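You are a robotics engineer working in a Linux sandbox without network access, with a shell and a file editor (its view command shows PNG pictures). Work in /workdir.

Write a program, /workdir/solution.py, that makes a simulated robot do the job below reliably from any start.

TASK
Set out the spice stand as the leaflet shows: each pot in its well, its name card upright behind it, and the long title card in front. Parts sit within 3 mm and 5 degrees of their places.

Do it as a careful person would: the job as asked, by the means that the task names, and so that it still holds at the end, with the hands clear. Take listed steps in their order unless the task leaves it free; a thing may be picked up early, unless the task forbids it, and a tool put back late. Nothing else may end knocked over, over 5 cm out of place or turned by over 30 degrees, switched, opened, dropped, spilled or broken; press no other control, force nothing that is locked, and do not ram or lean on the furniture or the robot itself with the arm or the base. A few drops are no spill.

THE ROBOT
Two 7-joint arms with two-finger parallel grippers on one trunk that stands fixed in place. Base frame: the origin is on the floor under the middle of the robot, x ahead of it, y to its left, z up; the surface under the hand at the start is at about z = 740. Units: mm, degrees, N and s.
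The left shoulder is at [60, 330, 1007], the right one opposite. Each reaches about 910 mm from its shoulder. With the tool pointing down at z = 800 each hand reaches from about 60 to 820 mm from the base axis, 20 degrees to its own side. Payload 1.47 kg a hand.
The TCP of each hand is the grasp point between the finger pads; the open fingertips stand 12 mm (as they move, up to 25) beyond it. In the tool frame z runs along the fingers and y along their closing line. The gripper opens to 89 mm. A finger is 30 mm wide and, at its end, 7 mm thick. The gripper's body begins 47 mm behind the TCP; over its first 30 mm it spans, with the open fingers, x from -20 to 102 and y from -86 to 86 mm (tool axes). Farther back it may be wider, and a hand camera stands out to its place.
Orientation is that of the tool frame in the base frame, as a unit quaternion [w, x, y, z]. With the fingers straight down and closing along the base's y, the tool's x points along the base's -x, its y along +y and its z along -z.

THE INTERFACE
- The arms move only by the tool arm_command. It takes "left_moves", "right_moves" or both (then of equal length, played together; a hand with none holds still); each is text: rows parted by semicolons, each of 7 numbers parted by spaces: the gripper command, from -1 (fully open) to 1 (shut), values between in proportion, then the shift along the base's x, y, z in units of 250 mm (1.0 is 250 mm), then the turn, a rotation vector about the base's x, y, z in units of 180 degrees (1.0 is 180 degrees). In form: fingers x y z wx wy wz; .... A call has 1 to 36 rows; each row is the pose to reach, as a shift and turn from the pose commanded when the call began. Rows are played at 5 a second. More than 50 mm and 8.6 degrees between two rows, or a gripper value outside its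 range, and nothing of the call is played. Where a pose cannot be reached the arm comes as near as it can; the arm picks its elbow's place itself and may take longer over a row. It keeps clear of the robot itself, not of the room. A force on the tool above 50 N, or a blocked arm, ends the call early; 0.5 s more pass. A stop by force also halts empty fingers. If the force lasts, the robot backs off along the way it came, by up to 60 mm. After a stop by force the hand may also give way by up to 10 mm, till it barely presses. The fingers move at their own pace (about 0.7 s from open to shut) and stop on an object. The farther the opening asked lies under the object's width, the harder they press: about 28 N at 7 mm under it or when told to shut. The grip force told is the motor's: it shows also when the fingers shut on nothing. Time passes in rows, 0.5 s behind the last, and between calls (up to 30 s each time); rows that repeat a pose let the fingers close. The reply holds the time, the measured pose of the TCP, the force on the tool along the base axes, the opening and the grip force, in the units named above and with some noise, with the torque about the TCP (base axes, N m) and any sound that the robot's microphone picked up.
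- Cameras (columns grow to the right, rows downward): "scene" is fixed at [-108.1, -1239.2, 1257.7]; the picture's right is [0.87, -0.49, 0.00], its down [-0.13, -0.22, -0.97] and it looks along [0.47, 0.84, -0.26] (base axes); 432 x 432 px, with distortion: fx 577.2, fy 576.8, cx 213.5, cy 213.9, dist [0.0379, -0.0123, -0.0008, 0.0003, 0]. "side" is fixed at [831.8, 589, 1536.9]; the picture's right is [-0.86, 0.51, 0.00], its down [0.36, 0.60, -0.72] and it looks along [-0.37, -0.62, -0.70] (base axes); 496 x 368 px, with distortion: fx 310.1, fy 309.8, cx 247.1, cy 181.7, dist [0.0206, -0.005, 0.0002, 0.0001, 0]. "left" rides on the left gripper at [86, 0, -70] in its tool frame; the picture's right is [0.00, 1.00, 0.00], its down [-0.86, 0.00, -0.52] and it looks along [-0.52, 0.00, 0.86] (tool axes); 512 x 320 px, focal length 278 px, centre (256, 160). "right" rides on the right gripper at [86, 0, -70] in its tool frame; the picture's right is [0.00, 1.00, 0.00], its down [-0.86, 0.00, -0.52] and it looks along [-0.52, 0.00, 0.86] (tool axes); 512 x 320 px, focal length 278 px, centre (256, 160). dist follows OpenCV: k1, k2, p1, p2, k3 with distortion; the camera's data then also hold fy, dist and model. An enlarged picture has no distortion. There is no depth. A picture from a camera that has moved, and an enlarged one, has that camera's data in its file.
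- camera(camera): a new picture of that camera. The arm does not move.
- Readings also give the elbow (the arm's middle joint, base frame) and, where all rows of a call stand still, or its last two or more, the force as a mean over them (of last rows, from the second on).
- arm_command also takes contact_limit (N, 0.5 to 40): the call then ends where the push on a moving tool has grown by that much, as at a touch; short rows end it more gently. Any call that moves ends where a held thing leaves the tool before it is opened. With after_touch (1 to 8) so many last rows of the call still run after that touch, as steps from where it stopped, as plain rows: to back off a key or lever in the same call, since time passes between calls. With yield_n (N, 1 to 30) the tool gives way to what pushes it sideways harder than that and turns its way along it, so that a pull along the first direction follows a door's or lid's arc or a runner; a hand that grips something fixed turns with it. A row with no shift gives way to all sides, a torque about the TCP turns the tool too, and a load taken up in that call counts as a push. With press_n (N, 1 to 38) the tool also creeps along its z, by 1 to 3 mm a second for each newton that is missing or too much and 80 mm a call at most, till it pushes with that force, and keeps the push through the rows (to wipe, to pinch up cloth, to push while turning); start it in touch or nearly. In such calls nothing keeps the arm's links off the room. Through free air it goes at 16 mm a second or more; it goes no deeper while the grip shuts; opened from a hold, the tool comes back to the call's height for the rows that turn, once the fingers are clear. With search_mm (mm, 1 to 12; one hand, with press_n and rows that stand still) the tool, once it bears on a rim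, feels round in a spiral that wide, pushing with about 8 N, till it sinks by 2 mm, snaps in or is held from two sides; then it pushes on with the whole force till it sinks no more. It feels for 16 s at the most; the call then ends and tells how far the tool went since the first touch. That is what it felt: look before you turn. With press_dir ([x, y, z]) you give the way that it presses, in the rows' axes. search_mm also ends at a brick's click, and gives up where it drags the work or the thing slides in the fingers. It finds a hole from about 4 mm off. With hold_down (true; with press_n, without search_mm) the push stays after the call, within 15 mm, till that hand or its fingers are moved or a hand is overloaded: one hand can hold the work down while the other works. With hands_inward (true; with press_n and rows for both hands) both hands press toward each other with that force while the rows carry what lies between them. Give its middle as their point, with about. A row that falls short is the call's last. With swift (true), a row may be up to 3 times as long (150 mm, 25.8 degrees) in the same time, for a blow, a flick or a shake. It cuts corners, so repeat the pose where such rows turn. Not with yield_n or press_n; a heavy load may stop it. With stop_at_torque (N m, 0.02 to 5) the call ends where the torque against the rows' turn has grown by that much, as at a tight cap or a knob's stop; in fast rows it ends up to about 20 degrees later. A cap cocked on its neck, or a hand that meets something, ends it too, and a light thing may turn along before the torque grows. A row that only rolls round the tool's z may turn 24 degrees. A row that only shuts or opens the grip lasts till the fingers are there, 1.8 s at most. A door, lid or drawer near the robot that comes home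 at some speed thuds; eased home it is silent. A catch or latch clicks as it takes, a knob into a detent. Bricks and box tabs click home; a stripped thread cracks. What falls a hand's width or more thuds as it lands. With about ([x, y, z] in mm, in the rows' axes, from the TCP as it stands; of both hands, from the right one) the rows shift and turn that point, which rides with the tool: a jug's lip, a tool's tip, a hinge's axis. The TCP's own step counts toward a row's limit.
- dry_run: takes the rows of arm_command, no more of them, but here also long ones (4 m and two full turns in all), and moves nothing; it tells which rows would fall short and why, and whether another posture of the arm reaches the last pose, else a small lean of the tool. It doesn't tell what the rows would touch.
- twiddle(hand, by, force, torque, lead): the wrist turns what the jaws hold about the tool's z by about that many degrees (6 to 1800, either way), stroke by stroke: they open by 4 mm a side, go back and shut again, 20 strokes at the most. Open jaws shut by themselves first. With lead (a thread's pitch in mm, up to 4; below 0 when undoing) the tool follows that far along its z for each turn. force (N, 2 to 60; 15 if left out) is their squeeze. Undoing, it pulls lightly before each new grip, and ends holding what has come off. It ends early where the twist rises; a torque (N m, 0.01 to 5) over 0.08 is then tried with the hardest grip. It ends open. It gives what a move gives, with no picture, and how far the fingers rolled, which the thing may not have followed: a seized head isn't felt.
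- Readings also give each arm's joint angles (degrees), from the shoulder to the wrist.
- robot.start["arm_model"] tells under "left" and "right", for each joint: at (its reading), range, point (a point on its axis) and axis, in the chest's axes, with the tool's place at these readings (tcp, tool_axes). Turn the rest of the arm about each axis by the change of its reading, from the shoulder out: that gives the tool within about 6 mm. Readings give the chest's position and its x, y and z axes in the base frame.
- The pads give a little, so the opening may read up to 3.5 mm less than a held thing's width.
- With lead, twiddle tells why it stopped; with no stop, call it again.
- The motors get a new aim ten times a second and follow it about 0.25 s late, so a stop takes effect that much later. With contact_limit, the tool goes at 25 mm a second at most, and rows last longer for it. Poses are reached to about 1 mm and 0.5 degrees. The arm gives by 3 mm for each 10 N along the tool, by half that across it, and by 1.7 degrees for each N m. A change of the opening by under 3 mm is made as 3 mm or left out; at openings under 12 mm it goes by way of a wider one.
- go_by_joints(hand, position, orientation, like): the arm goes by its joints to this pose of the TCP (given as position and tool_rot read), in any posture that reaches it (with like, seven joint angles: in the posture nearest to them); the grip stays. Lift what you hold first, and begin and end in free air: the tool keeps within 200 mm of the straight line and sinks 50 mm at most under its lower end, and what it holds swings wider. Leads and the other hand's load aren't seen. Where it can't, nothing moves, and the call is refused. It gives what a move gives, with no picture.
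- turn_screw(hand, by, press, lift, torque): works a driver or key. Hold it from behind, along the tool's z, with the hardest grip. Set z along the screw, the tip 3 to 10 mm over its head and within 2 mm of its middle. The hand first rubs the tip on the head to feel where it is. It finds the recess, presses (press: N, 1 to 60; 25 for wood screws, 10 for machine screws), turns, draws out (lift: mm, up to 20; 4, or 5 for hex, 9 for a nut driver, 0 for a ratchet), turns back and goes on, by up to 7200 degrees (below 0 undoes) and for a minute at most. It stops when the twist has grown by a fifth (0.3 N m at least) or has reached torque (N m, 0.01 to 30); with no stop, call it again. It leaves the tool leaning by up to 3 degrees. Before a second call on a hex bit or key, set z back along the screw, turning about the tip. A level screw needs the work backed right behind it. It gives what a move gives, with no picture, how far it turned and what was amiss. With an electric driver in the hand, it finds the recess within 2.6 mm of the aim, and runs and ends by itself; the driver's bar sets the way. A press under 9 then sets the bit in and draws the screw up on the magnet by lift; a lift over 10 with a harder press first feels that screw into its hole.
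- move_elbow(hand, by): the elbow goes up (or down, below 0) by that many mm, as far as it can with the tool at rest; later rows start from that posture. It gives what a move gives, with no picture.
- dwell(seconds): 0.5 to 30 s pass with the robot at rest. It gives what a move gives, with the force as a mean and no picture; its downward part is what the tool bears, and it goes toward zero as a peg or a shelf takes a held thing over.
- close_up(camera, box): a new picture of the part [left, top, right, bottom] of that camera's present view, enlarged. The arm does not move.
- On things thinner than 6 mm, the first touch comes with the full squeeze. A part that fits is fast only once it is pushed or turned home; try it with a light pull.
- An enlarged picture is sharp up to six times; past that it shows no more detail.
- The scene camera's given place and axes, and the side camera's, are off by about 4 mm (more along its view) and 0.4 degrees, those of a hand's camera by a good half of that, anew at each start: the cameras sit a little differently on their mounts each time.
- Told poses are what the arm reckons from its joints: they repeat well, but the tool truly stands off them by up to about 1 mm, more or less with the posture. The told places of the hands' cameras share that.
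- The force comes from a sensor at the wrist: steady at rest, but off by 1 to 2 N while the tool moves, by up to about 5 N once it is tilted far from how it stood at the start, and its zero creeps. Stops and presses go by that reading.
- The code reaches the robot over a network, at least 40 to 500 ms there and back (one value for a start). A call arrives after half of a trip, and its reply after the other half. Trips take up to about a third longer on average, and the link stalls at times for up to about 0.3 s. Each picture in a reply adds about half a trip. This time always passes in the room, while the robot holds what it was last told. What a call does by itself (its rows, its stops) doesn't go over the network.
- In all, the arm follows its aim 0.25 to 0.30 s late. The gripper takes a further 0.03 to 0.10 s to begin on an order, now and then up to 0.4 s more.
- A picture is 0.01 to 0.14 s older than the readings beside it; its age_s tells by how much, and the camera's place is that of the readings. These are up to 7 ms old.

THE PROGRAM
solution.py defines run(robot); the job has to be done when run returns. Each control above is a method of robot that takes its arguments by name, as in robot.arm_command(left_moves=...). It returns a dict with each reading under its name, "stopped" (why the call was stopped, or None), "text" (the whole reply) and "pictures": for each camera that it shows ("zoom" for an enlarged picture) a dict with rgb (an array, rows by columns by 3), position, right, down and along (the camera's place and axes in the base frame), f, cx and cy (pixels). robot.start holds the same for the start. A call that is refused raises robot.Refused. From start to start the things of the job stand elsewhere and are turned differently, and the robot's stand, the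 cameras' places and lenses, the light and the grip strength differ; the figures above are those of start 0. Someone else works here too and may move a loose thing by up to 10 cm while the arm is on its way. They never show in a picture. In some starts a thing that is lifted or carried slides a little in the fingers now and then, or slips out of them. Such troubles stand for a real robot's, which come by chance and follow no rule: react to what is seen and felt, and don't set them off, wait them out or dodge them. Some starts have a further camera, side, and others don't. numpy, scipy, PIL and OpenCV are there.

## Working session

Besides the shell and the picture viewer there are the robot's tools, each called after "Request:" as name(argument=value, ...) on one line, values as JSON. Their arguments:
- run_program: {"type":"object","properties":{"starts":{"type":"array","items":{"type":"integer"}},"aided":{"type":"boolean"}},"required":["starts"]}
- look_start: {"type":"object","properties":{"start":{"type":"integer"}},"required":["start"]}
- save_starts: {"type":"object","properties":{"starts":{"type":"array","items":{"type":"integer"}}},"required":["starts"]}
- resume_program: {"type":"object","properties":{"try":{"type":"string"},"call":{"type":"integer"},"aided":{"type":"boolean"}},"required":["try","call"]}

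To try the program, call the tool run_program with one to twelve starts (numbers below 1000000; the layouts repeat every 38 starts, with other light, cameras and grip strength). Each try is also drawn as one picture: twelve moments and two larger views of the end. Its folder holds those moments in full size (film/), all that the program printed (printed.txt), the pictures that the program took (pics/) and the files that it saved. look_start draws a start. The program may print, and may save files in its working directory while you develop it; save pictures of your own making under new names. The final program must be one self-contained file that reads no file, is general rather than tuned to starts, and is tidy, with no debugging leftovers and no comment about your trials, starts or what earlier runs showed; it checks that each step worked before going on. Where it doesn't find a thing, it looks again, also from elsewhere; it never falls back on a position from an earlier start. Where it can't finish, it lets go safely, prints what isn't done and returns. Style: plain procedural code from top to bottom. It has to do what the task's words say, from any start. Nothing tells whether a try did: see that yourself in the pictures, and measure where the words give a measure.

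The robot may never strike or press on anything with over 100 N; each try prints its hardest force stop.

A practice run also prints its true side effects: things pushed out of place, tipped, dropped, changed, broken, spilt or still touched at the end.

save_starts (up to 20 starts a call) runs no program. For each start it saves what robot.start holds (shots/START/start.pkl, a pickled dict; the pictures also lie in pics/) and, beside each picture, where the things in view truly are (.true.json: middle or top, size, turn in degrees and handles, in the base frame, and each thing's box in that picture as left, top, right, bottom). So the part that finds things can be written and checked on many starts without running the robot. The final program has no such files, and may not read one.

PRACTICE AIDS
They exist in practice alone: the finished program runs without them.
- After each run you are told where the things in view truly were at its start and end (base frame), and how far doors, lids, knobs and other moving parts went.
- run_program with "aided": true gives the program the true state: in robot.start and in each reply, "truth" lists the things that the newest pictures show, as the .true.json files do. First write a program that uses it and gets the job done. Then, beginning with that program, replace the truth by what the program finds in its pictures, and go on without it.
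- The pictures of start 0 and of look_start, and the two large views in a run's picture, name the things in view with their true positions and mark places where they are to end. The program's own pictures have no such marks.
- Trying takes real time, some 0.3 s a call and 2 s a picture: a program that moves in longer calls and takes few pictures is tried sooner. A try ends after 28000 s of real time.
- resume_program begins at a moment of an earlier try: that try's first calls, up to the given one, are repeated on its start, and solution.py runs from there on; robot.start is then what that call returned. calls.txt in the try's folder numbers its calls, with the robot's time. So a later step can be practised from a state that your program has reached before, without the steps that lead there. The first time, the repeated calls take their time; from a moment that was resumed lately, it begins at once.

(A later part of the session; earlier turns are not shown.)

Request:
run_program(starts=[1,2,3,4,5,6,7,8,9,10,11,12], aided=true)

```text
start 1: the program ran to its end; ended at 699 s after 341 calls; force stops 0; side effects: none; picture: runs/059_start1/film.png
truly, at the start (base frame, mm): spice stand middle [682.0, 75.0, 768.0], turned -91.0 degrees; paprika pot middle [698.0, 262.0, 771.0], turned -89.0 degrees; paprika name card middle [770.0, -283.0, 785.0], turned -86.0 degrees; turmeric pot middle [616.0, 342.0, 771.0], turned -89.0 degrees; turmeric name card middle [761.0, -140.0, 785.0], turned -86.0 degrees; oregano pot middle [781.0, 257.0, 771.0], turned -99.0 degrees; oregano name card middle [681.0, -145.0, 785.0], turned -86.0 degrees; salt pot middle [696.0, 344.0, 771.0], turned -89.0 degrees; salt name card middle [690.0, -289.0, 785.0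], turned -86.0 degrees; pepper pot middle [618.0, 261.0, 771.0], turned -89.0 degrees; pepper name card middle [766.0, -212.0, 785.0], turned -86.0 degrees; sumac pot middle [776.0, 345.0, 771.0], turned -89.0 degrees; sumac name card middle [686.0, -217.0, 785.0], turned -86.0 degrees; long title card middle [606.0, -222.0, 771.0], turned -86.0 degrees; blue lead middle [606.0, -610.0, 743.0]; red lead middle [606.0, -460.0, 743.0]
truly, at the end (base frame, mm): spice stand middle [648.0, 72.0, 768.0], turned -91.0 degrees; paprika pot middle [605.0, 146.0, 776.0], turned -87.0 degrees; paprika name card middle [645.0, 145.0, 790.0], turned -91.0 degrees; turmeric pot middle [604.0, 72.0, 776.0], turned -119.0 degrees; turmeric name card middle [644.0, 72.0, 790.0], turned -91.0 degrees; oregano pot middle [603.0, -1.0, 776.0], turned -102.0 degrees; oregano name card middle [642.0, -1.0, 790.0], turned -91.0 degrees; salt pot middle [691.0, 144.0, 802.0], turned -107.0 degrees; salt name card middle [730.0, 143.0, 816.0], turned -91.0 degrees; pepper pot middle [689.0, 71.0, 802.0], turned -101.0 degrees; pepper name card middle [729.0, 70.0, 816.0], turned -91.0 degrees; sumac pot middle [688.0, -3.0, 802.0], turned -102.0 degrees; sumac name card middle [727.0, -2.0, 816.0], turned -91.0 degrees; long title card middle [561.0, 74.0, 765.0], turned -91.0 degrees; red lead middle [606.0, -460.0, 743.0]; blue lead middle [606.0, -610.0, 743.0]
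real 472 s [' []'] straighten 0 ['Trouble: the salt card was let fall.', 'Trouble: the sumac card was let fall.', 'The spice stand is set out.'] VERDICT ok worst 1.6

start 2: the program ran to its end; ended at 980 s after 414 calls; force stops 0; side effects: none; picture: runs/059_start2/film.png
truly, at the start (base frame, mm): spice stand middle [615.0, 116.0, 768.0], turned -89.0 degrees; paprika pot middle [628.0, 319.0, 771.0], turned -78.0 degrees; paprika name card middle [690.0, -209.0, 785.0], turned -95.0 degrees; turmeric pot middle [519.0, 392.0, 771.0], turned -169.0 degrees; turmeric name card middle [702.0, -65.0, 785.0], turned -95.0 degrees; oregano pot middle [706.0, 336.0, 771.0], turned -78.0 degrees; oregano name card middle [622.0, -59.0, 785.0], turned -95.0 degrees; salt pot middle [597.0, 404.0, 771.0], turned 160.0 degrees; salt name card middle [610.0, -203.0, 785.0], turned -95.0 degrees; pepper pot middle [550.0, 302.0, 771.0], turned -78.0 degrees; pepper name card middle [696.0, -137.0, 785.0], turned -95.0 degrees; sumac pot middle [701.0, 416.0, 771.0], turned -77.0 degrees; sumac name card middle [616.0, -131.0, 785.0], turned -95.0 degrees; long title card middle [536.0, -124.0, 771.0], turned -95.0 degrees; grey pot board middle [619.0, 359.0, 746.0], turned -78.0 degrees; blue lead middle [556.0, -560.0, 743.0]
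truly, at the end (base frame, mm): spice stand middle [581.0, 112.0, 768.0], turned -91.0 degrees; paprika pot middle [539.0, 187.0, 776.0], turned -98.0 degrees; paprika name card middle [579.0, 186.0, 790.0], turned -90.0 degrees; turmeric pot middle [539.0, 113.0, 776.0], turned 150.0 degrees; turmeric name card middle [578.0, 112.0, 790.0], turned -91.0 degrees; oregano pot middle [537.0, 38.0, 776.0], turned -109.0 degrees; oregano name card middle [577.0, 39.0, 790.0], turned -91.0 degrees; salt pot middle [625.0, 186.0, 802.0], turned 130.0 degrees; salt name card middle [663.0, 185.0, 816.0], turned -91.0 degrees; pepper pot middle [623.0, 112.0, 802.0], turned -88.0 degrees; pepper name card middle [663.0, 112.0, 816.0], turned -91.0 degrees; sumac pot middle [622.0, 37.0, 802.0], turned -118.0 degrees; sumac name card middle [662.0, 38.0, 816.0], turned -91.0 degrees; long title card middle [468.0, 3.0, 751.0], turned -90.0 degrees; red lead middle [556.0, -410.0, 743.0]; blue lead middle [556.0, -560.0, 743.0]
real 913 s [] straighten 0 ['Trouble: the salt card was let fall.', 'Trouble: the title card was let fall.', 'Trouble: there is no room to slide the title card.', 'Trouble: there is no room to slide the title card.', 'Trouble: there is no room to slide the title card.', 'Trouble: there is no room to slide the title card.', 'Not finished: the trouble does not go away.', 'Not in place: title card'] VERDICT ['title card [111. -24. -14.] tilt 121'] worst 114.4

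start 3: the program ran to its end; ended at 2724 s after 950 calls; force stops 0; side effects: none; picture: runs/059_start3/film.png
truly, at the start (base frame, mm): spice stand middle [665.0, -48.0, 768.0], turned -87.0 degrees; paprika pot middle [684.0, 160.0, 771.0], turned 70.0 degrees; paprika name card middle [754.0, -381.0, 785.0], turned -84.0 degrees; turmeric pot middle [610.0, 225.0, 771.0], turned -85.0 degrees; turmeric name card middle [740.0, -238.0, 785.0], turned -84.0 degrees; oregano pot middle [777.0, 158.0, 771.0], turned -85.0 degrees; oregano name card middle [660.0, -246.0, 785.0], turned -84.0 degrees; salt pot middle [681.0, 240.0, 771.0], turned 82.0 degrees; salt name card middle [674.0, -389.0, 785.0], turned -84.0 degrees; pepper pot middle [617.0, 143.0, 771.0], turned -85.0 degrees; pepper name card middle [747.0, -309.0, 785.0], turned -84.0 degrees; sumac pot middle [769.0, 240.0, 771.0], turned -85.0 degrees; sumac name card middle [667.0, -317.0, 785.0], turned -84.0 degrees; long title card middle [588.0, -325.0, 771.0], turned -84.0 degrees; red lead middle [606.0, -560.0, 743.0]; blue lead middle [606.0, -710.0, 743.0]
truly, at the end (base frame, mm): spice stand middle [610.0, -47.0, 768.0], turned -86.0 degrees; paprika pot middle [562.0, 24.0, 776.0], turned 54.0 degrees; paprika name card middle [591.0, 13.0, 792.0], turned -86.0 degrees; turmeric pot middle [567.0, -50.0, 776.0], turned -111.0 degrees; turmeric name card middle [740.0, -238.0, 785.0], turned -84.0 degrees; oregano pot middle [571.0, -124.0, 776.0], turned -92.0 degrees; oregano name card middle [660.0, -246.0, 785.0], turned -84.0 degrees; salt pot middle [647.0, 29.0, 802.0], turned 66.0 degrees; salt name card middle [689.0, 32.0, 816.0], turned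 -86.0 degrees; pepper pot middle [652.0, -44.0, 802.0], turned -111.0 degrees; pepper name card middle [690.0, -41.0, 816.0], turned -86.0 degrees; sumac pot middle [656.0, -118.0, 802.0], turned -151.0 degrees; sumac name card middle [695.0, -115.0, 816.0], turned -87.0 degrees; long title card middle [587.0, -325.0, 771.0], turned -84.0 degrees; red lead middle [606.0, -560.0, 743.0]; red plug middle [715.0, -523.0, 747.0], turned -90.0 degrees
real 2224 s [] straighten 0 ['Trouble: the paprika card was let fall.', 'Trouble: there is no room to slide the paprika card.', 'Trouble: there is no room to slide the paprika card.', 'Trouble: the left arm was stopped: it fell short.', 'Trouble: the left arm was stopped: it fell short.', 'Not finished: the trouble does not go away.', 'Not in place: paprika card, turmeric card, oregano card, title card'] VERDICT ['salt card [1. 3. 0.] tilt 6', 'paprika card [ 13. -11.   2.] tilt 50', 'turmeric card [200. 120.  -5.] tilt 0', 'oregano card [128.  40.  -5.] tilt 0', 'title card [276.  45.   6.] tilt 0'] worst 279.4

start 4: the program ran to its end; ended at 614 s after 328 calls; force stops 0; side effects: none; picture: runs/059_start4/film.png
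truly, at the start (base frame, mm): spice stand middle [670.0, -42.0, 768.0], turned -90.0 degrees; paprika pot middle [675.0, 170.0, 771.0], turned -98.0 degrees; paprika name card middle [723.0, -380.0, 785.0], turned -99.0 degrees; turmeric pot middle [607.0, 263.0, 771.0], turned -98.0 degrees; turmeric name card middle [747.0, -238.0, 785.0], turned -99.0 degrees; oregano pot middle [750.0, 174.0, 771.0], turned 23.0 degrees; oregano name card middle [668.0, -225.0, 785.0], turned -99.0 degrees; salt pot middle [687.0, 251.0, 771.0], turned -98.0 degrees; salt name card middle [645.0, -367.0, 785.0], turned -99.0 degrees; pepper pot middle [596.0, 191.0, 771.0], turned -98.0 degrees; pepper name card middle [735.0, -309.0, 785.0], turned -99.0 degrees; sumac pot middle [766.0, 240.0, 771.0], turned -98.0 degrees; sumac name card middle [656.0, -296.0, 785.0], turned -99.0 degrees; long title card middle [577.0, -283.0, 771.0], turned -99.0 degrees; red lead middle [606.0, -560.0, 743.0]; blue lead middle [606.0, -710.0, 743.0]
truly, at the end (base frame, mm): spice stand middle [634.0, -40.0, 768.0], turned -89.0 degrees; paprika pot middle [591.0, 33.0, 776.0], turned -108.0 degrees; paprika name card middle [630.0, 34.0, 790.0], turned -89.0 degrees; turmeric pot middle [592.0, -40.0, 776.0], turned -125.0 degrees; turmeric name card middle [631.0, -41.0, 790.0], turned -89.0 degrees; oregano pot middle [592.0, -114.0, 776.0], turned 23.0 degrees; oregano name card middle [631.0, -113.0, 790.0], turned -89.0 degrees; salt pot middle [676.0, 35.0, 802.0], turned -117.0 degrees; salt name card middle [715.0, 35.0, 816.0], turned -90.0 degrees; pepper pot middle [676.0, -40.0, 802.0], turned -140.0 degrees; pepper name card middle [715.0, -39.0, 816.0], turned -90.0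 degrees; sumac pot middle [677.0, -113.0, 802.0], turned -168.0 degrees; sumac name card middle [717.0, -113.0, 816.0], turned -90.0 degrees; long title card middle [548.0, -41.0, 765.0], turned -89.0 degrees; red lead middle [606.0, -560.0, 743.0]; red plug middle [715.0, -523.0, 747.0], turned -90.0 degrees
real 409 s [" ['salt card']"] straighten 0 ['Trouble: the pepper card was let fall.', 'Trouble: the title card was let fall.', 'The spice stand is set out.'] VERDICT ok worst 1.4

start 5: the program ran to its end; ended at 1079 s after 481 calls; force stops 0; side effects: none; picture: runs/059_start5/film.png
truly, at the start (base frame, mm): spice stand middle [685.0, 27.0, 768.0], turned -91.0 degrees; paprika pot middle [660.0, 234.0, 771.0], turned -107.0 degrees; paprika name card middle [774.0, -310.0, 785.0], turned -84.0 degrees; turmeric pot middle [607.0, 335.0, 771.0], turned -107.0 degrees; turmeric name card middle [760.0, -167.0, 785.0], turned -84.0 degrees; oregano pot middle [737.0, 211.0, 771.0], turned -107.0 degrees; oregano name card middle [680.0, -175.0, 785.0], turned -84.0 degrees; salt pot middle [684.0, 312.0, 771.0], turned -107.0 degrees; salt name card middle [695.0, -318.0, 785.0], turned -84.0 degrees; pepper pot middle [592.0, 247.0, 771.0], turned 85.0 degrees; pepper name card middle [767.0, -239.0, 785.0], turned -84.0 degrees; sumac pot middle [760.0, 290.0, 771.0], turned -107.0 degrees; sumac name card middle [687.0, -247.0, 785.0], turned -84.0 degrees; long title card middle [608.0, -254.0, 771.0], turned -84.0 degrees; grey pot board middle [672.0, 273.0, 746.0], turned -107.0 degrees; blue lead middle [606.0, -660.0, 743.0]
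truly, at the end (base frame, mm): spice stand middle [583.0, 30.0, 768.0], turned -91.0 degrees; paprika pot middle [541.0, 105.0, 776.0], turned -128.0 degrees; paprika name card middle [579.0, 104.0, 790.0], turned -91.0 degrees; turmeric pot middle [540.0, 31.0, 776.0], turned -137.0 degrees; turmeric name card middle [578.0, 31.0, 790.0], turned -91.0 degrees; oregano pot middle [538.0, -43.0, 776.0], turned -147.0 degrees; oregano name card middle [577.0, -44.0, 790.0], turned -91.0 degrees; salt pot middle [625.0, 104.0, 802.0], turned -127.0 degrees; salt name card middle [664.0, 103.0, 816.0], turned -91.0 degrees; pepper pot middle [624.0, 29.0, 802.0], turned 84.0 degrees; pepper name card middle [663.0, 29.0, 816.0], turned -91.0 degrees; sumac pot middle [624.0, -45.0, 802.0], turned -128.0 degrees; sumac name card middle [662.0, -45.0, 816.0], turned -91.0 degrees; long title card middle [623.0, -230.0, 761.0], turned -84.0 degrees; red lead middle [606.0, -510.0, 743.0]; red plug middle [715.0, -473.0, 747.0], turned -90.0 degrees
real 717 s [] straighten 0 ['Trouble: the oregano card was let fall.', 'Trouble: the title card was let fall.', 'Trouble: the title card could not be taken.', 'Trouble: the title card could not be taken.', 'Trouble: the title card could not be taken.', 'Trouble: the title card could not be taken.', 'Not finished: the trouble does not go away.', 'Not in place: title card'] VERDICT ['title card [259. 132.  -4.] tilt 115'] worst 290.7

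start 6: the program ran to its end; ended at 762 s after 296 calls; force stops 0; side effects: none; picture: runs/059_start6/film.png
truly, at the start (base frame, mm): spice stand middle [652.0, 60.0, 768.0], turned -84.0 degrees; paprika pot middle [676.0, 275.0, 771.0], turned -151.0 degrees; paprika name card middle [772.0, -286.0, 785.0], turned -90.0 degrees; turmeric pot middle [604.0, 344.0, 771.0], turned -84.0 degrees; turmeric name card middle [772.0, -142.0, 785.0], turned -90.0 degrees; oregano pot middle [782.0, 278.0, 771.0], turned -164.0 degrees; oregano name card middle [692.0, -142.0, 785.0], turned -90.0 degrees; salt pot middle [683.0, 352.0, 771.0], turned -84.0 degrees; salt name card middle [692.0, -286.0, 785.0], turned -90.0 degrees; pepper pot middle [612.0, 262.0, 771.0], turned -84.0 degrees; pepper name card middle [772.0, -214.0, 785.0], turned -90.0 degrees; sumac pot middle [751.0, 352.0, 771.0], turned 161.0 degrees; sumac name card middle [692.0, -214.0, 785.0], turned -90.0 degrees; long title card middle [612.0, -214.0, 771.0], turned -90.0 degrees; blue lead middle [606.0, -610.0, 743.0]; yellow lead middle [606.0, -760.0, 743.0]
truly, at the end (base frame, mm): spice stand middle [595.0, 54.0, 768.0], turned -84.0 degrees; paprika pot middle [676.0, 275.0, 771.0], turned -151.0 degrees; paprika name card middle [772.0, -286.0, 785.0], turned -90.0 degrees; turmeric pot middle [604.0, 344.0, 771.0], turned -84.0 degrees; turmeric name card middle [772.0, -142.0, 785.0], turned -90.0 degrees; oregano pot middle [782.0, 278.0, 771.0], turned -164.0 degrees; oregano name card middle [692.0, -142.0, 785.0], turned -90.0 degrees; salt pot middle [630.0, 132.0, 802.0], turned -89.0 degrees; salt name card middle [668.0, 136.0, 816.0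], turned -84.0 degrees; pepper pot middle [637.0, 58.0, 802.0], turned -104.0 degrees; pepper name card middle [676.0, 63.0, 816.0], turned -84.0 degrees; sumac pot middle [644.0, -16.0, 802.0], turned 127.0 degrees; sumac name card middle [687.0, -107.0, 797.0], turned -86.0 degrees; long title card middle [612.0, -214.0, 771.0], turned -90.0 degrees; red lead middle [606.0, -460.0, 743.0]; blue lead middle [606.0, -610.0, 743.0]
real 659 s [] straighten 0 ['Trouble: the pepper card slipped out of the fingers.', 'Trouble: the sumac card was let fall.', 'Trouble: the cards were not all found in their rack.', 'Trouble: the cards were not all found in their rack.', 'Trouble: the cards were not all found in their rack.', 'Trouble: the cards were not all found in their rack.', 'Not finished: the trouble does not go away.', 'Not in place: sumac card, paprika pot, turmeric pot, oregano pot, paprika card, turmeric c'] VERDICT ['sumac card [ 96.  -6. -19.] tilt 0', 'paprika pot [-137.  147.   -5.] tilt 0', 'turmeric pot [-287.   82.   -5.] tilt 0', 'oregano pot [-277.  252.   -5.] tilt 0', 'paprika card [431. 144.  -5.] tilt 0', 'turmeric card [213. 160.  -5.] tilt 0', 'oregano card [131.  80.  -5.] tilt 0', 'title card [268.  76.   6.] tilt 0'] worst 454.3

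start 7: the program ran to its end; ended at 2996 s after 863 calls; force stops 0; side effects: none; picture: runs/059_start7/film.png
truly, at the start (base frame, mm): spice stand middle [692.0, -36.0, 768.0], turned -86.0 degrees; paprika pot middle [656.0, 188.0, 771.0], turned -94.0 degrees; paprika name card middle [764.0, -395.0, 785.0], turned -91.0 degrees; turmeric pot middle [581.0, 275.0, 771.0], turned -94.0 degrees; turmeric name card middle [767.0, -251.0, 785.0], turned -91.0 degrees; oregano pot middle [735.0, 183.0, 771.0], turned -94.0 degrees; oregano name card middle [687.0, -249.0, 785.0], turned -91.0 degrees; salt pot middle [661.0, 270.0, 771.0], turned -94.0 degrees; salt name card middle [684.0, -393.0, 785.0], turned -91.0 degrees; pepper pot middle [576.0, 193.0, 771.0], turned -94.0 degrees; pepper name card middle [766.0, -323.0, 785.0], turned -91.0 degrees; sumac pot middle [752.0, 284.0, 771.0], turned 95.0 degrees; sumac name card middle [686.0, -321.0, 785.0], turned -91.0 degrees; long title card middle [606.0, -319.0, 771.0], turned -91.0 degrees; red lead middle [606.0, -560.0, 743.0]; blue lead middle [606.0, -710.0, 743.0]
truly, at the end (base frame, mm): spice stand middle [601.0, 10.0, 768.0], turned -82.0 degrees; paprika pot middle [656.0, 188.0, 771.0], turned -94.0 degrees; paprika name card middle [764.0, -395.0, 785.0], turned -91.0 degrees; turmeric pot middle [581.0, 275.0, 771.0], turned -94.0 degrees; turmeric name card middle [767.0, -251.0, 785.0], turned -91.0 degrees; oregano pot middle [735.0, 183.0, 771.0], turned -94.0 degrees; oregano name card middle [687.0, -249.0, 785.0], turned -91.0 degrees; salt pot middle [632.0, 89.0, 802.0], turned -105.0 degrees; salt name card middle [670.0, 95.0, 816.0], turned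 -82.0 degrees; pepper pot middle [642.0, 16.0, 802.0], turned -105.0 degrees; pepper name card middle [678.0, -23.0, 814.0], turned -72.0 degrees; sumac pot middle [653.0, -57.0, 802.0], turned 53.0 degrees; sumac name card middle [685.0, -321.0, 785.0], turned -91.0 degrees; long title card middle [605.0, -319.0, 771.0], turned -91.0 degrees; spice stand leaflet middle [954.0, 16.0, 873.0], turned -90.0 degrees; red lead middle [606.0, -560.0, 743.0]
real 2240 s [] straighten 0 ['Trouble: the stand is not where it was.', 'Trouble: the salt card was let fall.', 'Trouble: the pepper card was let fall.', 'Trouble: there is no room to slide the pepper card.', 'Trouble: the pepper card was not found.', 'Trouble: there is no room to slide the pepper card.', 'Trouble: the left arm was stopped: it fell short.', 'Not finished: the trouble does not go away.', 'Not in place: pepper card, sumac card, paprika pot, turmeric pot, oregano pot, paprika car', 'The left hand is not clear: the left arm was stopped: it fell short.'] VERDICT ['pepper card [43. -9. -2.] tilt 77', 'sumac card [265. -44. -31.] tilt 0', 'paprika pot [-95. 122.  -5.] tilt 0', 'turmeric pot [-265.   60.   -5.] tilt 0', 'oregano pot [-227.  200.   -5.] tilt 0', 'paprika card [498. 109.  -5.] tilt 0', 'turmeric card [282. 132.  -5.] tilt 0', 'oregano card [194.  53.  -5.] tilt 0', 'title card [326.  45.   6.] tilt 0'] worst 509.6

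start 8: the program ran to its end; ended at 5270 s after 1290 calls; force stops 0; side effects: none; picture: runs/059_start8/film.png
truly, at the start (base frame, mm): spice stand middle [641.0, 73.0, 768.0], turned -92.0 degrees; paprika pot middle [665.0, 284.0, 771.0], turned -104.0 degrees; paprika name card middle [773.0, -265.0, 785.0], turned -85.0 degrees; turmeric pot middle [608.0, 384.0, 771.0], turned -104.0 degrees; turmeric name card middle [759.0, -122.0, 785.0], turned -85.0 degrees; oregano pot middle [738.0, 253.0, 771.0], turned 123.0 degrees; oregano name card middle [680.0, -129.0, 785.0], turned -85.0 degrees; salt pot middle [683.0, 344.0, 771.0], turned 74.0 degrees; salt name card middle [693.0, -272.0, 785.0], turned -85.0 degrees; pepper pot middle [588.0, 304.0, 771.0], turned -104.0 degrees; pepper name card middle [766.0, -193.0, 785.0], turned -85.0 degrees; sumac pot middle [758.0, 328.0, 771.0], turned -108.0 degrees; sumac name card middle [686.0, -201.0, 785.0], turned -85.0 degrees; long title card middle [607.0, -208.0, 771.0], turned -85.0 degrees; blue lead middle [606.0, -610.0, 743.0]; yellow lead middle [606.0, -760.0, 743.0]
truly, at the end (base frame, mm): spice stand middle [606.0, 70.0, 768.0], turned -93.0 degrees; paprika pot middle [567.0, 146.0, 776.0], turned -118.0 degrees; paprika name card middle [607.0, 143.0, 790.0], turned -94.0 degrees; turmeric pot middle [564.0, 72.0, 776.0], turned -137.0 degrees; turmeric name card middle [602.0, 70.0, 790.0], turned -93.0 degrees; oregano pot middle [559.0, -2.0, 776.0], turned 120.0 degrees; oregano name card middle [598.0, -4.0, 790.0], turned -93.0 degrees; salt pot middle [653.0, 141.0, 802.0], turned 52.0 degrees; salt name card middle [691.0, 139.0, 816.0],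 turned -93.0 degrees; pepper pot middle [647.0, 67.0, 802.0], turned -127.0 degrees; pepper name card middle [687.0, 66.0, 816.0], turned -94.0 degrees; sumac pot middle [643.0, -7.0, 802.0], turned -141.0 degrees; sumac name card middle [682.0, -9.0, 816.0], turned -94.0 degrees; long title card middle [561.0, -66.0, 798.0], turned -89.0 degrees; red lead middle [606.0, -460.0, 743.0]; blue lead middle [606.0, -610.0, 743.0]
real 4798 s [] straighten 0 ['Trouble: the sumac card was let fall.', 'Trouble: the title card was let fall.', 'Trouble: the title card was not found.', 'Trouble: the title card was not found.', 'Trouble: the title card was not found.', 'Trouble: the title card was not found.', 'Not finished: the trouble does not go away.', 'Not in place: title card'] VERDICT ['title card [138.  49.  33.] tilt 23'] worst 150.3

start 9: the program ran to its end; ended at 382 s after 195 calls; force stops 0; side effects: none; picture: runs/059_start9/film.png
truly, at the start (base frame, mm): spice stand middle [619.0, -91.0, 768.0], turned -87.0 degrees; paprika pot middle [639.0, 100.0, 771.0], turned -86.0 degrees; paprika name card middle [684.0, -441.0, 785.0], turned -92.0 degrees; turmeric pot middle [553.0, 176.0, 771.0], turned -86.0 degrees; turmeric name card middle [688.0, -297.0, 785.0], turned -92.0 degrees; oregano pot middle [699.0, 125.0, 771.0], turned -73.0 degrees; oregano name card middle [608.0, -294.0, 785.0], turned -92.0 degrees; salt pot middle [633.0, 182.0, 771.0], turned -86.0 degrees; salt name card middle [604.0, -438.0, 785.0], turned -92.0 degrees; pepper pot middle [559.0, 95.0, 771.0], turned -86.0 degrees; pepper name card middle [686.0, -369.0, 785.0], turned -92.0 degrees; sumac pot middle [712.0, 188.0, 771.0], turned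 -86.0 degrees; sumac name card middle [606.0, -366.0, 785.0], turned -92.0 degrees; long title card middle [526.0, -364.0, 771.0], turned -92.0 degrees; grey pot board middle [636.0, 141.0, 746.0], turned -86.0 degrees; grey card board middle [606.0, -366.0, 752.0], turned -92.0 degrees
truly, at the end (base frame, mm): spice stand middle [583.0, -90.0, 768.0], turned -86.0 degrees; paprika pot middle [639.0, 100.0, 771.0], turned -86.0 degrees; paprika name card middle [683.0, -441.0, 785.0], turned -92.0 degrees; turmeric pot middle [553.0, 176.0, 771.0], turned -86.0 degrees; turmeric name card middle [688.0, -297.0, 785.0], turned -92.0 degrees; oregano pot middle [699.0, 125.0, 771.0], turned -73.0 degrees; oregano name card middle [608.0, -294.0, 785.0], turned -92.0 degrees; salt pot middle [620.0, -13.0, 802.0], turned -102.0 degrees; salt name card middle [658.0, -11.0, 816.0], turned -86.0 degrees; pepper pot middle [624.0, -87.0, 802.0], turned -122.0 degrees; pepper name card middle [664.0, -85.0, 816.0], turned -86.0 degrees; sumac pot middle [630.0, -161.0, 802.0], turned -152.0 degrees; sumac name card middle [605.0, -383.0, 787.0], turned -92.0 degrees; long title card middle [526.0, -364.0, 771.0], turned -92.0 degrees; grey card board middle [606.0, -366.0, 752.0], turned -92.0 degrees; red lead middle [556.0, -610.0, 743.0]
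real 296 s [] straighten 0 ['Trouble: the sumac card was let fall.', 'Trouble: the rack is not where it was.', 'Trouble: the rack is not where it was.', 'Trouble: the rack is not where it was.', 'Trouble: the rack is not where it was.', 'Not finished: the trouble does not go away.', 'Not in place: sumac card, paprika pot, turmeric pot, oregano pot, paprika card, turmeric c'] VERDICT ['sumac card [220. -79. -29.] tilt 69', 'paprika pot [-112.  112.   -5.] tilt 0', 'turmeric pot [-267.   32.   -5.] tilt 0', 'oregano pot [-280.  174.   -5.] tilt 0', 'paprika card [431.  79.  -5.] tilt 0', 'turmeric card [214.  94.  -5.] tilt 0', 'oregano card [131.  15.  -5.] tilt 0', 'title card [269.  11.   6.] tilt 0'] worst 438.4

start 10: the program ran to its end; ended at 1231 s after 418 calls; force stops 0; side effects: vd red lead a was pushed out of place; vd red lead was pushed out of place; picture: runs/059_start10/film.png
truly, at the start (base frame, mm): spice stand middle [674.0, -38.0, 768.0], turned -95.0 degrees; paprika pot middle [664.0, 173.0, 771.0], turned -95.0 degrees; paprika name card middle [766.0, -366.0, 785.0], turned -93.0 degrees; turmeric pot middle [591.0, 262.0, 771.0], turned -95.0 degrees; turmeric name card middle [773.0, -222.0, 785.0], turned -93.0 degrees; oregano pot middle [743.0, 166.0, 771.0], turned -95.0 degrees; oregano name card middle [693.0, -218.0, 785.0], turned -93.0 degrees; salt pot middle [671.0, 255.0, 771.0], turned -95.0 degrees; salt name card middle [686.0, -362.0, 785.0], turned -93.0 degrees; pepper pot middle [584.0, 180.0, 771.0], turned -95.0 degrees; pepper name card middle [770.0, -294.0, 785.0], turned -93.0 degrees; sumac pot middle [751.0, 248.0, 771.0], turned -95.0 degrees; sumac name card middle [690.0, -290.0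, 785.0], turned -93.0 degrees; long title card middle [610.0, -286.0, 771.0], turned -93.0 degrees; red lead middle [606.0, -560.0, 743.0]; blue lead middle [606.0, -710.0, 743.0]
truly, at the end (base frame, mm): spice stand middle [620.0, -36.0, 768.0], turned -95.0 degrees; paprika pot middle [583.0, 42.0, 776.0], turned -110.0 degrees; paprika name card middle [311.0, -697.0, 741.0], turned -62.0 degrees; turmeric pot middle [577.0, -32.0, 776.0], turned -119.0 degrees; turmeric name card middle [795.0, -250.0, 785.0], turned -110.0 degrees; oregano pot middle [571.0, -106.0, 776.0], turned -110.0 degrees; oregano name card middle [720.0, -223.0, 785.0], turned -110.0 degrees; salt pot middle [668.0, 35.0, 802.0], turned 15.0 degrees; salt name card middle [707.0, 31.0, 816.0], turned -95.0 degrees; pepper pot middle [661.0, -39.0, 802.0], turned -140.0 degrees; pepper name card middle [700.0, -43.0, 816.0], turned -95.0 degrees; sumac pot middle [656.0, -113.0, 802.0], turned -160.0 degrees; sumac name card middle [694.0, -116.0, 816.0], turned -95.0 degrees; long title card middle [621.0, -264.0, 771.0], turned -110.0 degrees; grey card board middle [696.0, -291.0, 752.0], turned -110.0 degrees; blue plug middle [716.0, -674.0, 747.0], turned -82.0 degrees
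real 1011 s [] straighten 0 ['Trouble: the salt pot slipped out of the fingers.', 'Trouble: the paprika card was let fall.', 'Trouble: there is no room to slide the paprika card.', 'Trouble: there is no room to slide the paprika card.', 'Trouble: there is no room to slide the paprika card.', 'Trouble: there is no room to slide the paprika card.', 'Not finished: the trouble does not go away.', 'Not in place: paprika card, turmeric card, oregano card, title card'] VERDICT ['paprika card [ 759. -246.  -49.] tilt 90', 'turmeric card [198. 197.  -5.] tilt 0', 'oregano card [104. 120.  -5.] tilt 0', 'title card [227. 108.   6.] tilt 0'] worst 799.8

start 11: the program ran to its end; ended at 599 s after 337 calls; force stops 0; side effects: none; picture: runs/059_start11/film.png
truly, at the start (base frame, mm): spice stand middle [596.0, -98.0, 768.0], turned -93.0 degrees; paprika pot middle [613.0, 124.0, 771.0], turned -91.0 degrees; paprika name card middle [681.0, -424.0, 785.0], turned -93.0 degrees; turmeric pot middle [539.0, 192.0, 771.0], turned -90.0 degrees; turmeric name card middle [688.0, -280.0, 785.0], turned -93.0 degrees; oregano pot middle [699.0, 110.0, 771.0], turned -90.0 degrees; oregano name card middle [608.0, -277.0, 785.0], turned -93.0 degrees; salt pot middle [619.0, 192.0, 771.0], turned -90.0 degrees; salt name card middle [601.0, -420.0, 785.0], turned -93.0 degrees; pepper pot middle [539.0, 110.0, 771.0], turned -90.0 degrees; pepper name card middle [685.0, -352.0, 785.0], turned -93.0 degrees; sumac pot middle [710.0, 192.0, 771.0], turned -120.0 degrees; sumac name card middle [605.0, -348.0, 785.0], turned -93.0 degrees; long title card middle [525.0, -345.0, 771.0], turned -93.0 degrees; grey card board middle [605.0, -348.0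, 752.0], turned -93.0 degrees; red plug middle [665.0, -572.0, 747.0], turned -90.0 degrees
truly, at the end (base frame, mm): spice stand middle [579.0, -97.0, 768.0], turned -94.0 degrees; paprika pot middle [540.0, -21.0, 776.0], turned -105.0 degrees; paprika name card middle [579.0, -23.0, 790.0], turned -94.0 degrees; turmeric pot middle [537.0, -95.0, 776.0], turned -114.0 degrees; turmeric name card middle [575.0, -97.0, 790.0], turned -94.0 degrees; oregano pot middle [531.0, -168.0, 776.0], turned -113.0 degrees; oregano name card middle [570.0, -171.0, 790.0], turned -94.0 degrees; salt pot middle [625.0, -26.0, 802.0], turned -104.0 degrees; salt name card middle [664.0, -29.0, 816.0], turned -94.0 degrees; pepper pot middle [620.0, -100.0, 802.0], turned -134.0 degrees; pepper name card middle [659.0, -102.0, 816.0], turned -94.0 degrees; sumac pot middle [616.0, -174.0, 802.0], turned 176.0 degrees; sumac name card middle [655.0, -176.0, 816.0], turned -94.0 degrees; long title card middle [493.0, -92.0, 765.0], turned -94.0 degrees; grey card board middle [604.0, -348.0, 752.0], turned -93.0 degrees; red lead middle [556.0, -610.0, 743.0]
real 408 s [" ['paprika card']", ' []'] straighten 1 ['Trouble: the paprika card was let fall.', 'Trouble: the oregano card was let fall.', 'The spice stand is set out.'] VERDICT ok worst 1.5

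start 12: the program ran to its end; ended at 2097 s after 674 calls; force stops 0; side effects: vd red lead was pushed out of place; picture: runs/059_start12/film.png
truly, at the start (base frame, mm): spice stand middle [655.0, -37.0, 768.0], turned -85.0 degrees; paprika pot middle [665.0, 163.0, 771.0], turned -81.0 degrees; paprika name card middle [730.0, -388.0, 785.0], turned -101.0 degrees; turmeric pot middle [573.0, 231.0, 771.0], turned -81.0 degrees; turmeric name card middle [756.0, -246.0, 785.0], turned -101.0 degrees; oregano pot middle [744.0, 175.0, 771.0], turned -81.0 degrees; oregano name card middle [678.0, -232.0, 785.0], turned -101.0 degrees; salt pot middle [652.0, 244.0, 771.0], turned -81.0 degrees; salt name card middle [651.0, -373.0, 785.0], turned -101.0 degrees; pepper pot middle [586.0, 150.0, 771.0], turned -81.0 degrees; pepper name card middle [743.0, -317.0, 785.0], turned -101.0 degrees; sumac pot middle [744.0, 265.0, 771.0], turned -31.0 degrees; sumac name card middle [665.0, -302.0, 785.0], turned -101.0 degrees; long title card middle [586.0, -288.0, 771.0], turned -101.0 degrees; red lead middle [606.0, -560.0, 743.0]; blue lead middle [606.0, -710.0, 743.0]
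truly, at the end (base frame, mm): spice stand middle [477.0, -330.0, 768.0], turned -48.0 degrees; paprika pot middle [397.0, -303.0, 776.0], turned -60.0 degrees; paprika name card middle [422.0, -279.0, 790.0], turned -48.0 degrees; turmeric pot middle [446.0, -357.0, 784.0], turned -98.0 degrees; turmeric name card middle [497.0, -505.0, 741.0], turned -80.0 degrees; oregano pot middle [495.0, -415.0, 782.0], turned -53.0 degrees; oregano name card middle [622.0, -400.0, 785.0], turned -48.0 degrees; salt pot middle [460.0, -246.0, 802.0], turned -61.0 degrees; salt name card middle [487.0, -224.0, 816.0], turned -48.0 degrees; pepper pot middle [510.0, -302.0, 802.0], turned -93.0 degrees; pepper name card middle [536.0, -279.0, 816.0], turned -48.0 degrees; sumac pot middle [558.0, -356.0, 802.0], turned -58.0 degrees; sumac name card middle [587.0, -330.0, 816.0], turned -48.0 degrees; long title card middle [610.0, -507.0, 771.0], turned -48.0 degrees; grey card board middle [670.0, -454.0, 752.0], turned -48.0 degrees; red lead middle [633.0, -642.0, 743.0]
real 1602 s [] straighten 0 ['Trouble: the salt card was let fall.', 'Trouble: the turmeric card was let fall.', 'Trouble: the right arm was stopped: it fell short.', 'Trouble: the turmeric card could not be picked up.', 'Trouble: the turmeric card could not be picked up.', 'Trouble: the turmeric card could not be picked up.', 'Not finished: the trouble does not go away.', 'Not in place: turmeric card, oregano card, title card'] VERDICT ['salt card [ 2. -3.  0.] tilt 6', 'pepper card [ 2. -3.  0.] tilt 6', 'turmeric pot [-1.  2.  8.] tilt 36', 'oregano pot [ 1. -0.  6.] tilt 23', 'paprika card [-1. -3.  0.] tilt 6', 'turmeric card [143. -98. -49.] tilt 90', 'oregano card [75. 65. -5.] tilt 0', 'title card [221.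  67.   6.] tilt 0'] worst 230.7
```

```bash
cd /workdir; for s in 1 2 3 4 5 6 7 8 9 10 11 12; do echo "== $s"; grep -E "DROP |LANDED" runs/059_start$s/log.txt | cut -c1-150; done; cat > lg.sh <<'EOF'
#!/bin/bash
# lg.sh run pattern-to-start-at count
awk -v p="$2" '$0 ~ p {f=1} f' /workdir/runs/$1/log.txt | grep -v -E "${4:-  mv |  park }" | cut -c1-170 | head -${3:-60}
EOF
chmod +x lg.sh; ./lg.sh 059_start12 "DROP turmeric" 75
```

```text
== 1
 216.3 DROP salt card [ 690. -289.  845.]
 217.8 LANDED TRUE [690.0, -289.0, 785.0] 0
 352.7 DROP sumac card [ 686. -217.  821.]
 354.2 LANDED TRUE [684.0, -216.0, 785.0] 3
== 2
 188.1 DROP salt card [ 611. -203.  839.]
 189.7 LANDED TRUE [610.0, -203.0, 785.0] 0
 529.2 DROP title card [514.   2. 827.]
 530.6 LANDED TRUE [468.0, 3.0, 751.0] 121
== 3
 367.2 DROP paprika card [604.  16. 851.]
 368.6 LANDED TRUE [591.0, 13.0, 792.0] 50
== 4
 236.7 DROP pepper card [ 735. -309.  805.]
 238.2 LANDED TRUE [735.0, -309.0, 785.0] 0
 538.4 DROP title card [ 578. -283.  812.]
 539.9 LANDED TRUE [577.0, -283.0, 771.0] 0
== 5
 475.0 DROP oregano card [ 673. -168.  851.]
 476.7 LANDED TRUE [674.0, -168.0, 797.0] 0
 554.5 DROP title card [ 597. -233.  827.]
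 556.1 LANDED TRUE [599.0, -232.0, 783.0] 0
== 6
 619.3 DROP sumac card [ 687. -106.  851.]
 620.8 LANDED TRUE [687.0, -107.0, 797.0] 0
== 7
 234.7 DROP salt card [ 677. -132.  851.]
 236.4 LANDED TRUE [641.0, -135.0, 741.0] 90
 652.2 DROP pepper card [695. -34. 847.]
 654.0 LANDED TRUE [678.0, -23.0, 814.0] 77
== 8
 276.8 DROP sumac card [ 686. -201.  832.]
 278.5 LANDED TRUE [683.0, -200.0, 785.0] 7
 576.0 DROP title card [561. -59. 827.]
 577.5 LANDED TRUE [561.0, -66.0, 798.0] 23
== 9
 241.6 DROP sumac card [ 607. -361.  851.]
 243.0 LANDED TRUE [605.0, -383.0, 787.0] 69
== 10
 690.3 DROP paprika card [ 770. -366.  871.]
 692.1 LANDED TRUE [732.0, -364.0, 760.0] 102
== 11
 352.4 DROP paprika card [ 681. -424.  836.]
 353.8 LANDED TRUE [681.0, -425.0, 785.0] 0
 470.4 DROP oregano card [ 607. -277.  797.]
 471.8 LANDED TRUE [608.0, -277.0, 785.0] 0
== 12
 194.0 DROP salt card [ 652. -373.  839.]
 195.6 LANDED TRUE [651.0, -373.0, 785.0] 0
 472.6 DROP turmeric card [648. -84. 851.]
 474.1 LANDED TRUE [607.0, -53.0, 797.0] 90
 472.6 DROP turmeric card [648. -84. 851.]
 474.1 LANDED TRUE [607.0, -53.0, 797.0] 90
Trouble: the turmeric card was let fall.
 474.1 REGROUP None lost {'turmeric card': array([648., -84., 851.])}  right joints allow a turn about the tool's z of: [260.0, -130.0] 
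 483.4   fit v50 stand [621.2 -34.7 740.    0.    0.  -83.2] q 0.81
 483.4 PULL [0. 0. 0.]
 483.4 PART turmeric card
 490.6   fit v51 rack [ 663.9 -301.2  740.    -0.    -0.  -100.7] q 0.86
 499.0   fit v52 stand [621.6 -34.4 740.    0.    0.  -83.1] q 0.84
 506.9   fit v53 stand [621.  -35.4 740.    0.    0.  -83.4] q 0.83
 516.0   fit v54 rack [ 664.4 -302.1  740.    -0.    -0.  -100.5] q 0.91
 524.6   fit v55 rack [ 664.2 -301.8  740.    -0.    -0.  -100.7] q 0.89
 527.8 TUMBLED v56 turmeric card [575. -49. 760.] tilt 111 top -73 q 0.57 False TRUE [607.0, -53.0, 797.0] 90
 527.8 TUMBLED v56 turmeric card [603. -53. 803.] tilt 89 top 119 q 0.89 True TRUE [607.0, -53.0, 797.0] 90
 527.8 TUMBLED v56 turmeric card [954. -43. 730.] tilt 71 top 99 q 0.59 False TRUE [607.0, -53.0, 797.0] 90
 536.3 TUMBLED v57 turmeric card [609. -63. 774.] tilt 126 top 118 q 0.52 True TRUE [607.0, -53.0, 797.0] 90
 541.5 TUMBLED v58 turmeric card [606. -52. 798.] tilt 89 top 119 q 0.94 True TRUE [607.0, -53.0, 797.0] 90
 546.7 TUMBLED v59 turmeric card [561. -46. 782.] tilt 112 top 101 q 0.75 False TRUE [607.0, -53.0, 797.0] 90
 558.0 TUMBLED v60 turmeric card [607. -53. 798.] tilt 90 top 119 q 0.95 True TRUE [607.0, -53.0, 797.0] 90
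 569.9   lower short -0.2
 583.6 EDGE 247.1
 583.6 SLIDE turmeric card op 72 [607. -53. 815.] turn 50 to [ 495. -342.  815.]
 596.8   lower short 3.9
 611.8 TUMBLED v61 turmeric card [ 525. -354.  823.] tilt 120 top -109 q 0.45 False TRUE [589.0, -128.0, 796.0] 90
 617.4 TUMBLED v62 turmeric card [ 554. -366.  763.] tilt 90 top 79 q 0.73 False TRUE [589.0, -128.0, 796.0] 90
 622.7 TUMBLED v63 turmeric card [ 514. -375.  785.] tilt 149 top 36 q 0.66 False TRUE [589.0, -128.0, 796.0] 90
 635.4 TUMBLED v64 turmeric card [ 629. -110.  751.] tilt 79 top 127 q 0.99 False TRUE [589.0, -128.0, 796.0] 90
 635.4 TUMBLED v64 turmeric card [ 618. -117.  770.] tilt 98 top 108 q 0.93 True TRUE [589.0, -128.0, 796.0] 90
 635.4 TUMBLED v64 turmeric card [ 599. -123.  786.] tilt 98 top 108 q 0.92 True TRUE [589.0, -128.0, 796.0] 90
 645.6 TUMBLED v65 turmeric card [ 589. -127.  796.] tilt 89 top 117 q 0.93 True TRUE [589.0, -128.0, 796.0] 90
 656.4 TUMBLED v66 turmeric card [ 589. -128.  797.] tilt 89 top 117 q 0.95 True TRUE [589.0, -128.0, 796.0] 90
 656.4 SLIDE turmeric card op 56 [ 589. -128.  792.] turn -45 to [ 495. -423.  792.]
 673.0   lower short 5.5
Trouble: the right arm was stopped: it fell short.
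 685.0 REGROUP None lost {'turmeric card': array([ 524., -431.,  796.])}  right joints allow a turn about the tool's z of: [170.0, -180.0] 
 694.9   fit v67 stand [ 592.3 -196.9  740.     0.     0.   -47.8] q 0.15
 698.7   fit v68 stand [716.1   3.2 740.    0.    0.   90.2] q 0.16
 703.4   fit v69 stand [ 477.5 -330.4  740.     0.     0.   -47.9] q 0.69
 703.4 PULL [0. 0. 0.]
 703.4 PART turmeric card
 711.0 TUMBLED v70 turmeric card [ 502. -510.  729.] tilt 91 top -169 q 0.89 True TRUE [497.0, -505.0, 741.0] 90
 711.0 TUMBLED v70 turmeric card [ 453. -382.  750.] tilt 139 top 155 q 0.75 False TRUE [497.0, -505.0, 741.0] 90
 711.0 TUMBLED v70 turmeric card [ 435. -368.  754.] tilt 81 top -139 q 0.51 False TRUE [497.0, -505.0, 741.0] 90
 721.6 TUMBLED v71 turmeric card [ 496. -516.  725.] tilt 92 top -167 q 0.76 True TRUE [497.0, -505.0, 741.0] 90
 730.5 TUMBLED v72 turmeric card [ 497. -503.  741.] tilt 90 top -169 q 0.98 True TRUE [497.0, -505.0, 741.0] 90
 735.7 TUMBLED v73 turmeric card [ 497. -503.  740.] tilt 90 top -169 q 0.98 True TRUE [497.0, -505.0, 741.0] 90
 735.7 SLIDE turmeric card op 72 [ 497. -503.  758.] turn -44 to [ 358. -698.  758.]
 745.9   lower short 16.9
 753.6 TUMBLED v74 turmeric card [ 496. -505.  740.] tilt 89 top -169 q 0.91 True TRUE [497.0, -505.0, 741.0] 90
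 761.7 TUMBLED v75 turmeric card [ 497. -503.  741.] tilt 89 top -169 q 0.98 True TRUE [497.0, -505.0, 741.0] 90
 761.7 SLIDE turmeric card op 72 [ 497. -503.  758.] turn -44 to [ 358. -699.  758.]
 771.9   lower short 17.0
 776.2 TUMBLED v76 turmeric card [ 497. -503.  740.] tilt 90 top -169 q 0.98 True TRUE [497.0, -505.0, 741.0] 90
 781.5 TUMBLED v77 turmeric card [ 497. -503.  740.] tilt 90 top -169 q 0.98 True TRUE [497.0, -505.0, 741.0] 90
 781.5 SLIDE turmeric card op 72 [ 497. -503.  758.] turn -44 to [ 358. -698.  758.]
 791.7   lower short 17.2
 799.4 TUMBLED v78 turmeric card [ 496. -505.  740.] tilt 89 top -169 q 0.90 True TRUE [497.0, -505.0, 741.0] 90
 807.3 TUMBLED v79 turmeric card [ 497. -503.  740.] tilt 90 top -169 q 0.98 True TRUE [497.0, -505.0, 741.0] 90
 807.3 SLIDE turmeric card op 72 [ 497. -503.  758.] turn -44 to [ 358. -699.  758.]
 817.3   lower short 17.0
 821.6 TUMBLED v80 turmeric card [ 497. -503.  740.] tilt 90 top -169 q 0.98 True TRUE [497.0, -505.0, 741.0] 90
 826.8 TUMBLED v81 turmeric card [ 498. -502.  740.] tilt 90 top -169 q 0.98 True TRUE [497.0, -505.0, 741.0] 90
 826.8 SLIDE turmeric card op 72 [ 498. -502.  758.] turn -44 to [ 359. -698.  758.]
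 837.0   lower short 17.0
 845.1 TUMBLED v82 turmeric card [ 497. -505.  741.] tilt 89 top -169 q 0.89 True TRUE [497.0, -505.0, 741.0] 90
 856.8 TUMBLED v83 turmeric card [ 498. -504.  740.] tilt 90 top -169 q 0.97 True TRUE [497.0, -505.0, 741.0] 90
 856.8 SLIDE turmeric card op 72 [ 498. -504.  758.] turn -43 to [ 358. -699.  758.]
 868.4   lower short 17.1
 876.5 TUMBLED v84 turmeric card [ 497. -505.  741.] tilt 89 top -169 q 0.90 True TRUE [497.0, -505.0, 741.0] 90
 888.4 TUMBLED v85 turmeric card [ 499. -503.  740.] tilt 90 top -169 q 0.97 True TRUE [497.0, -505.0, 741.0] 90
 888.4 SLIDE turmeric card op 72 [ 499. -503.  758.] turn -43 to [ 359. -698.  758.]
 900.4   lower short 17.1
 908.5 TUMBLED v86 turmeric card [ 497. -505.  741.] tilt 89 top -169 q 0.90 True TRUE [497.0, -505.0, 741.0] 90
 920.6 TUMBLED v87 turmeric card [ 499. -503.  740.] tilt 90 top -169 q 0.97 True TRUE [497.0, -505.0, 741.0] 90
 920.6 SLIDE turmeric card op 72 [ 499. -503.  758.] turn -43 to [ 359. -698.  758.]
```

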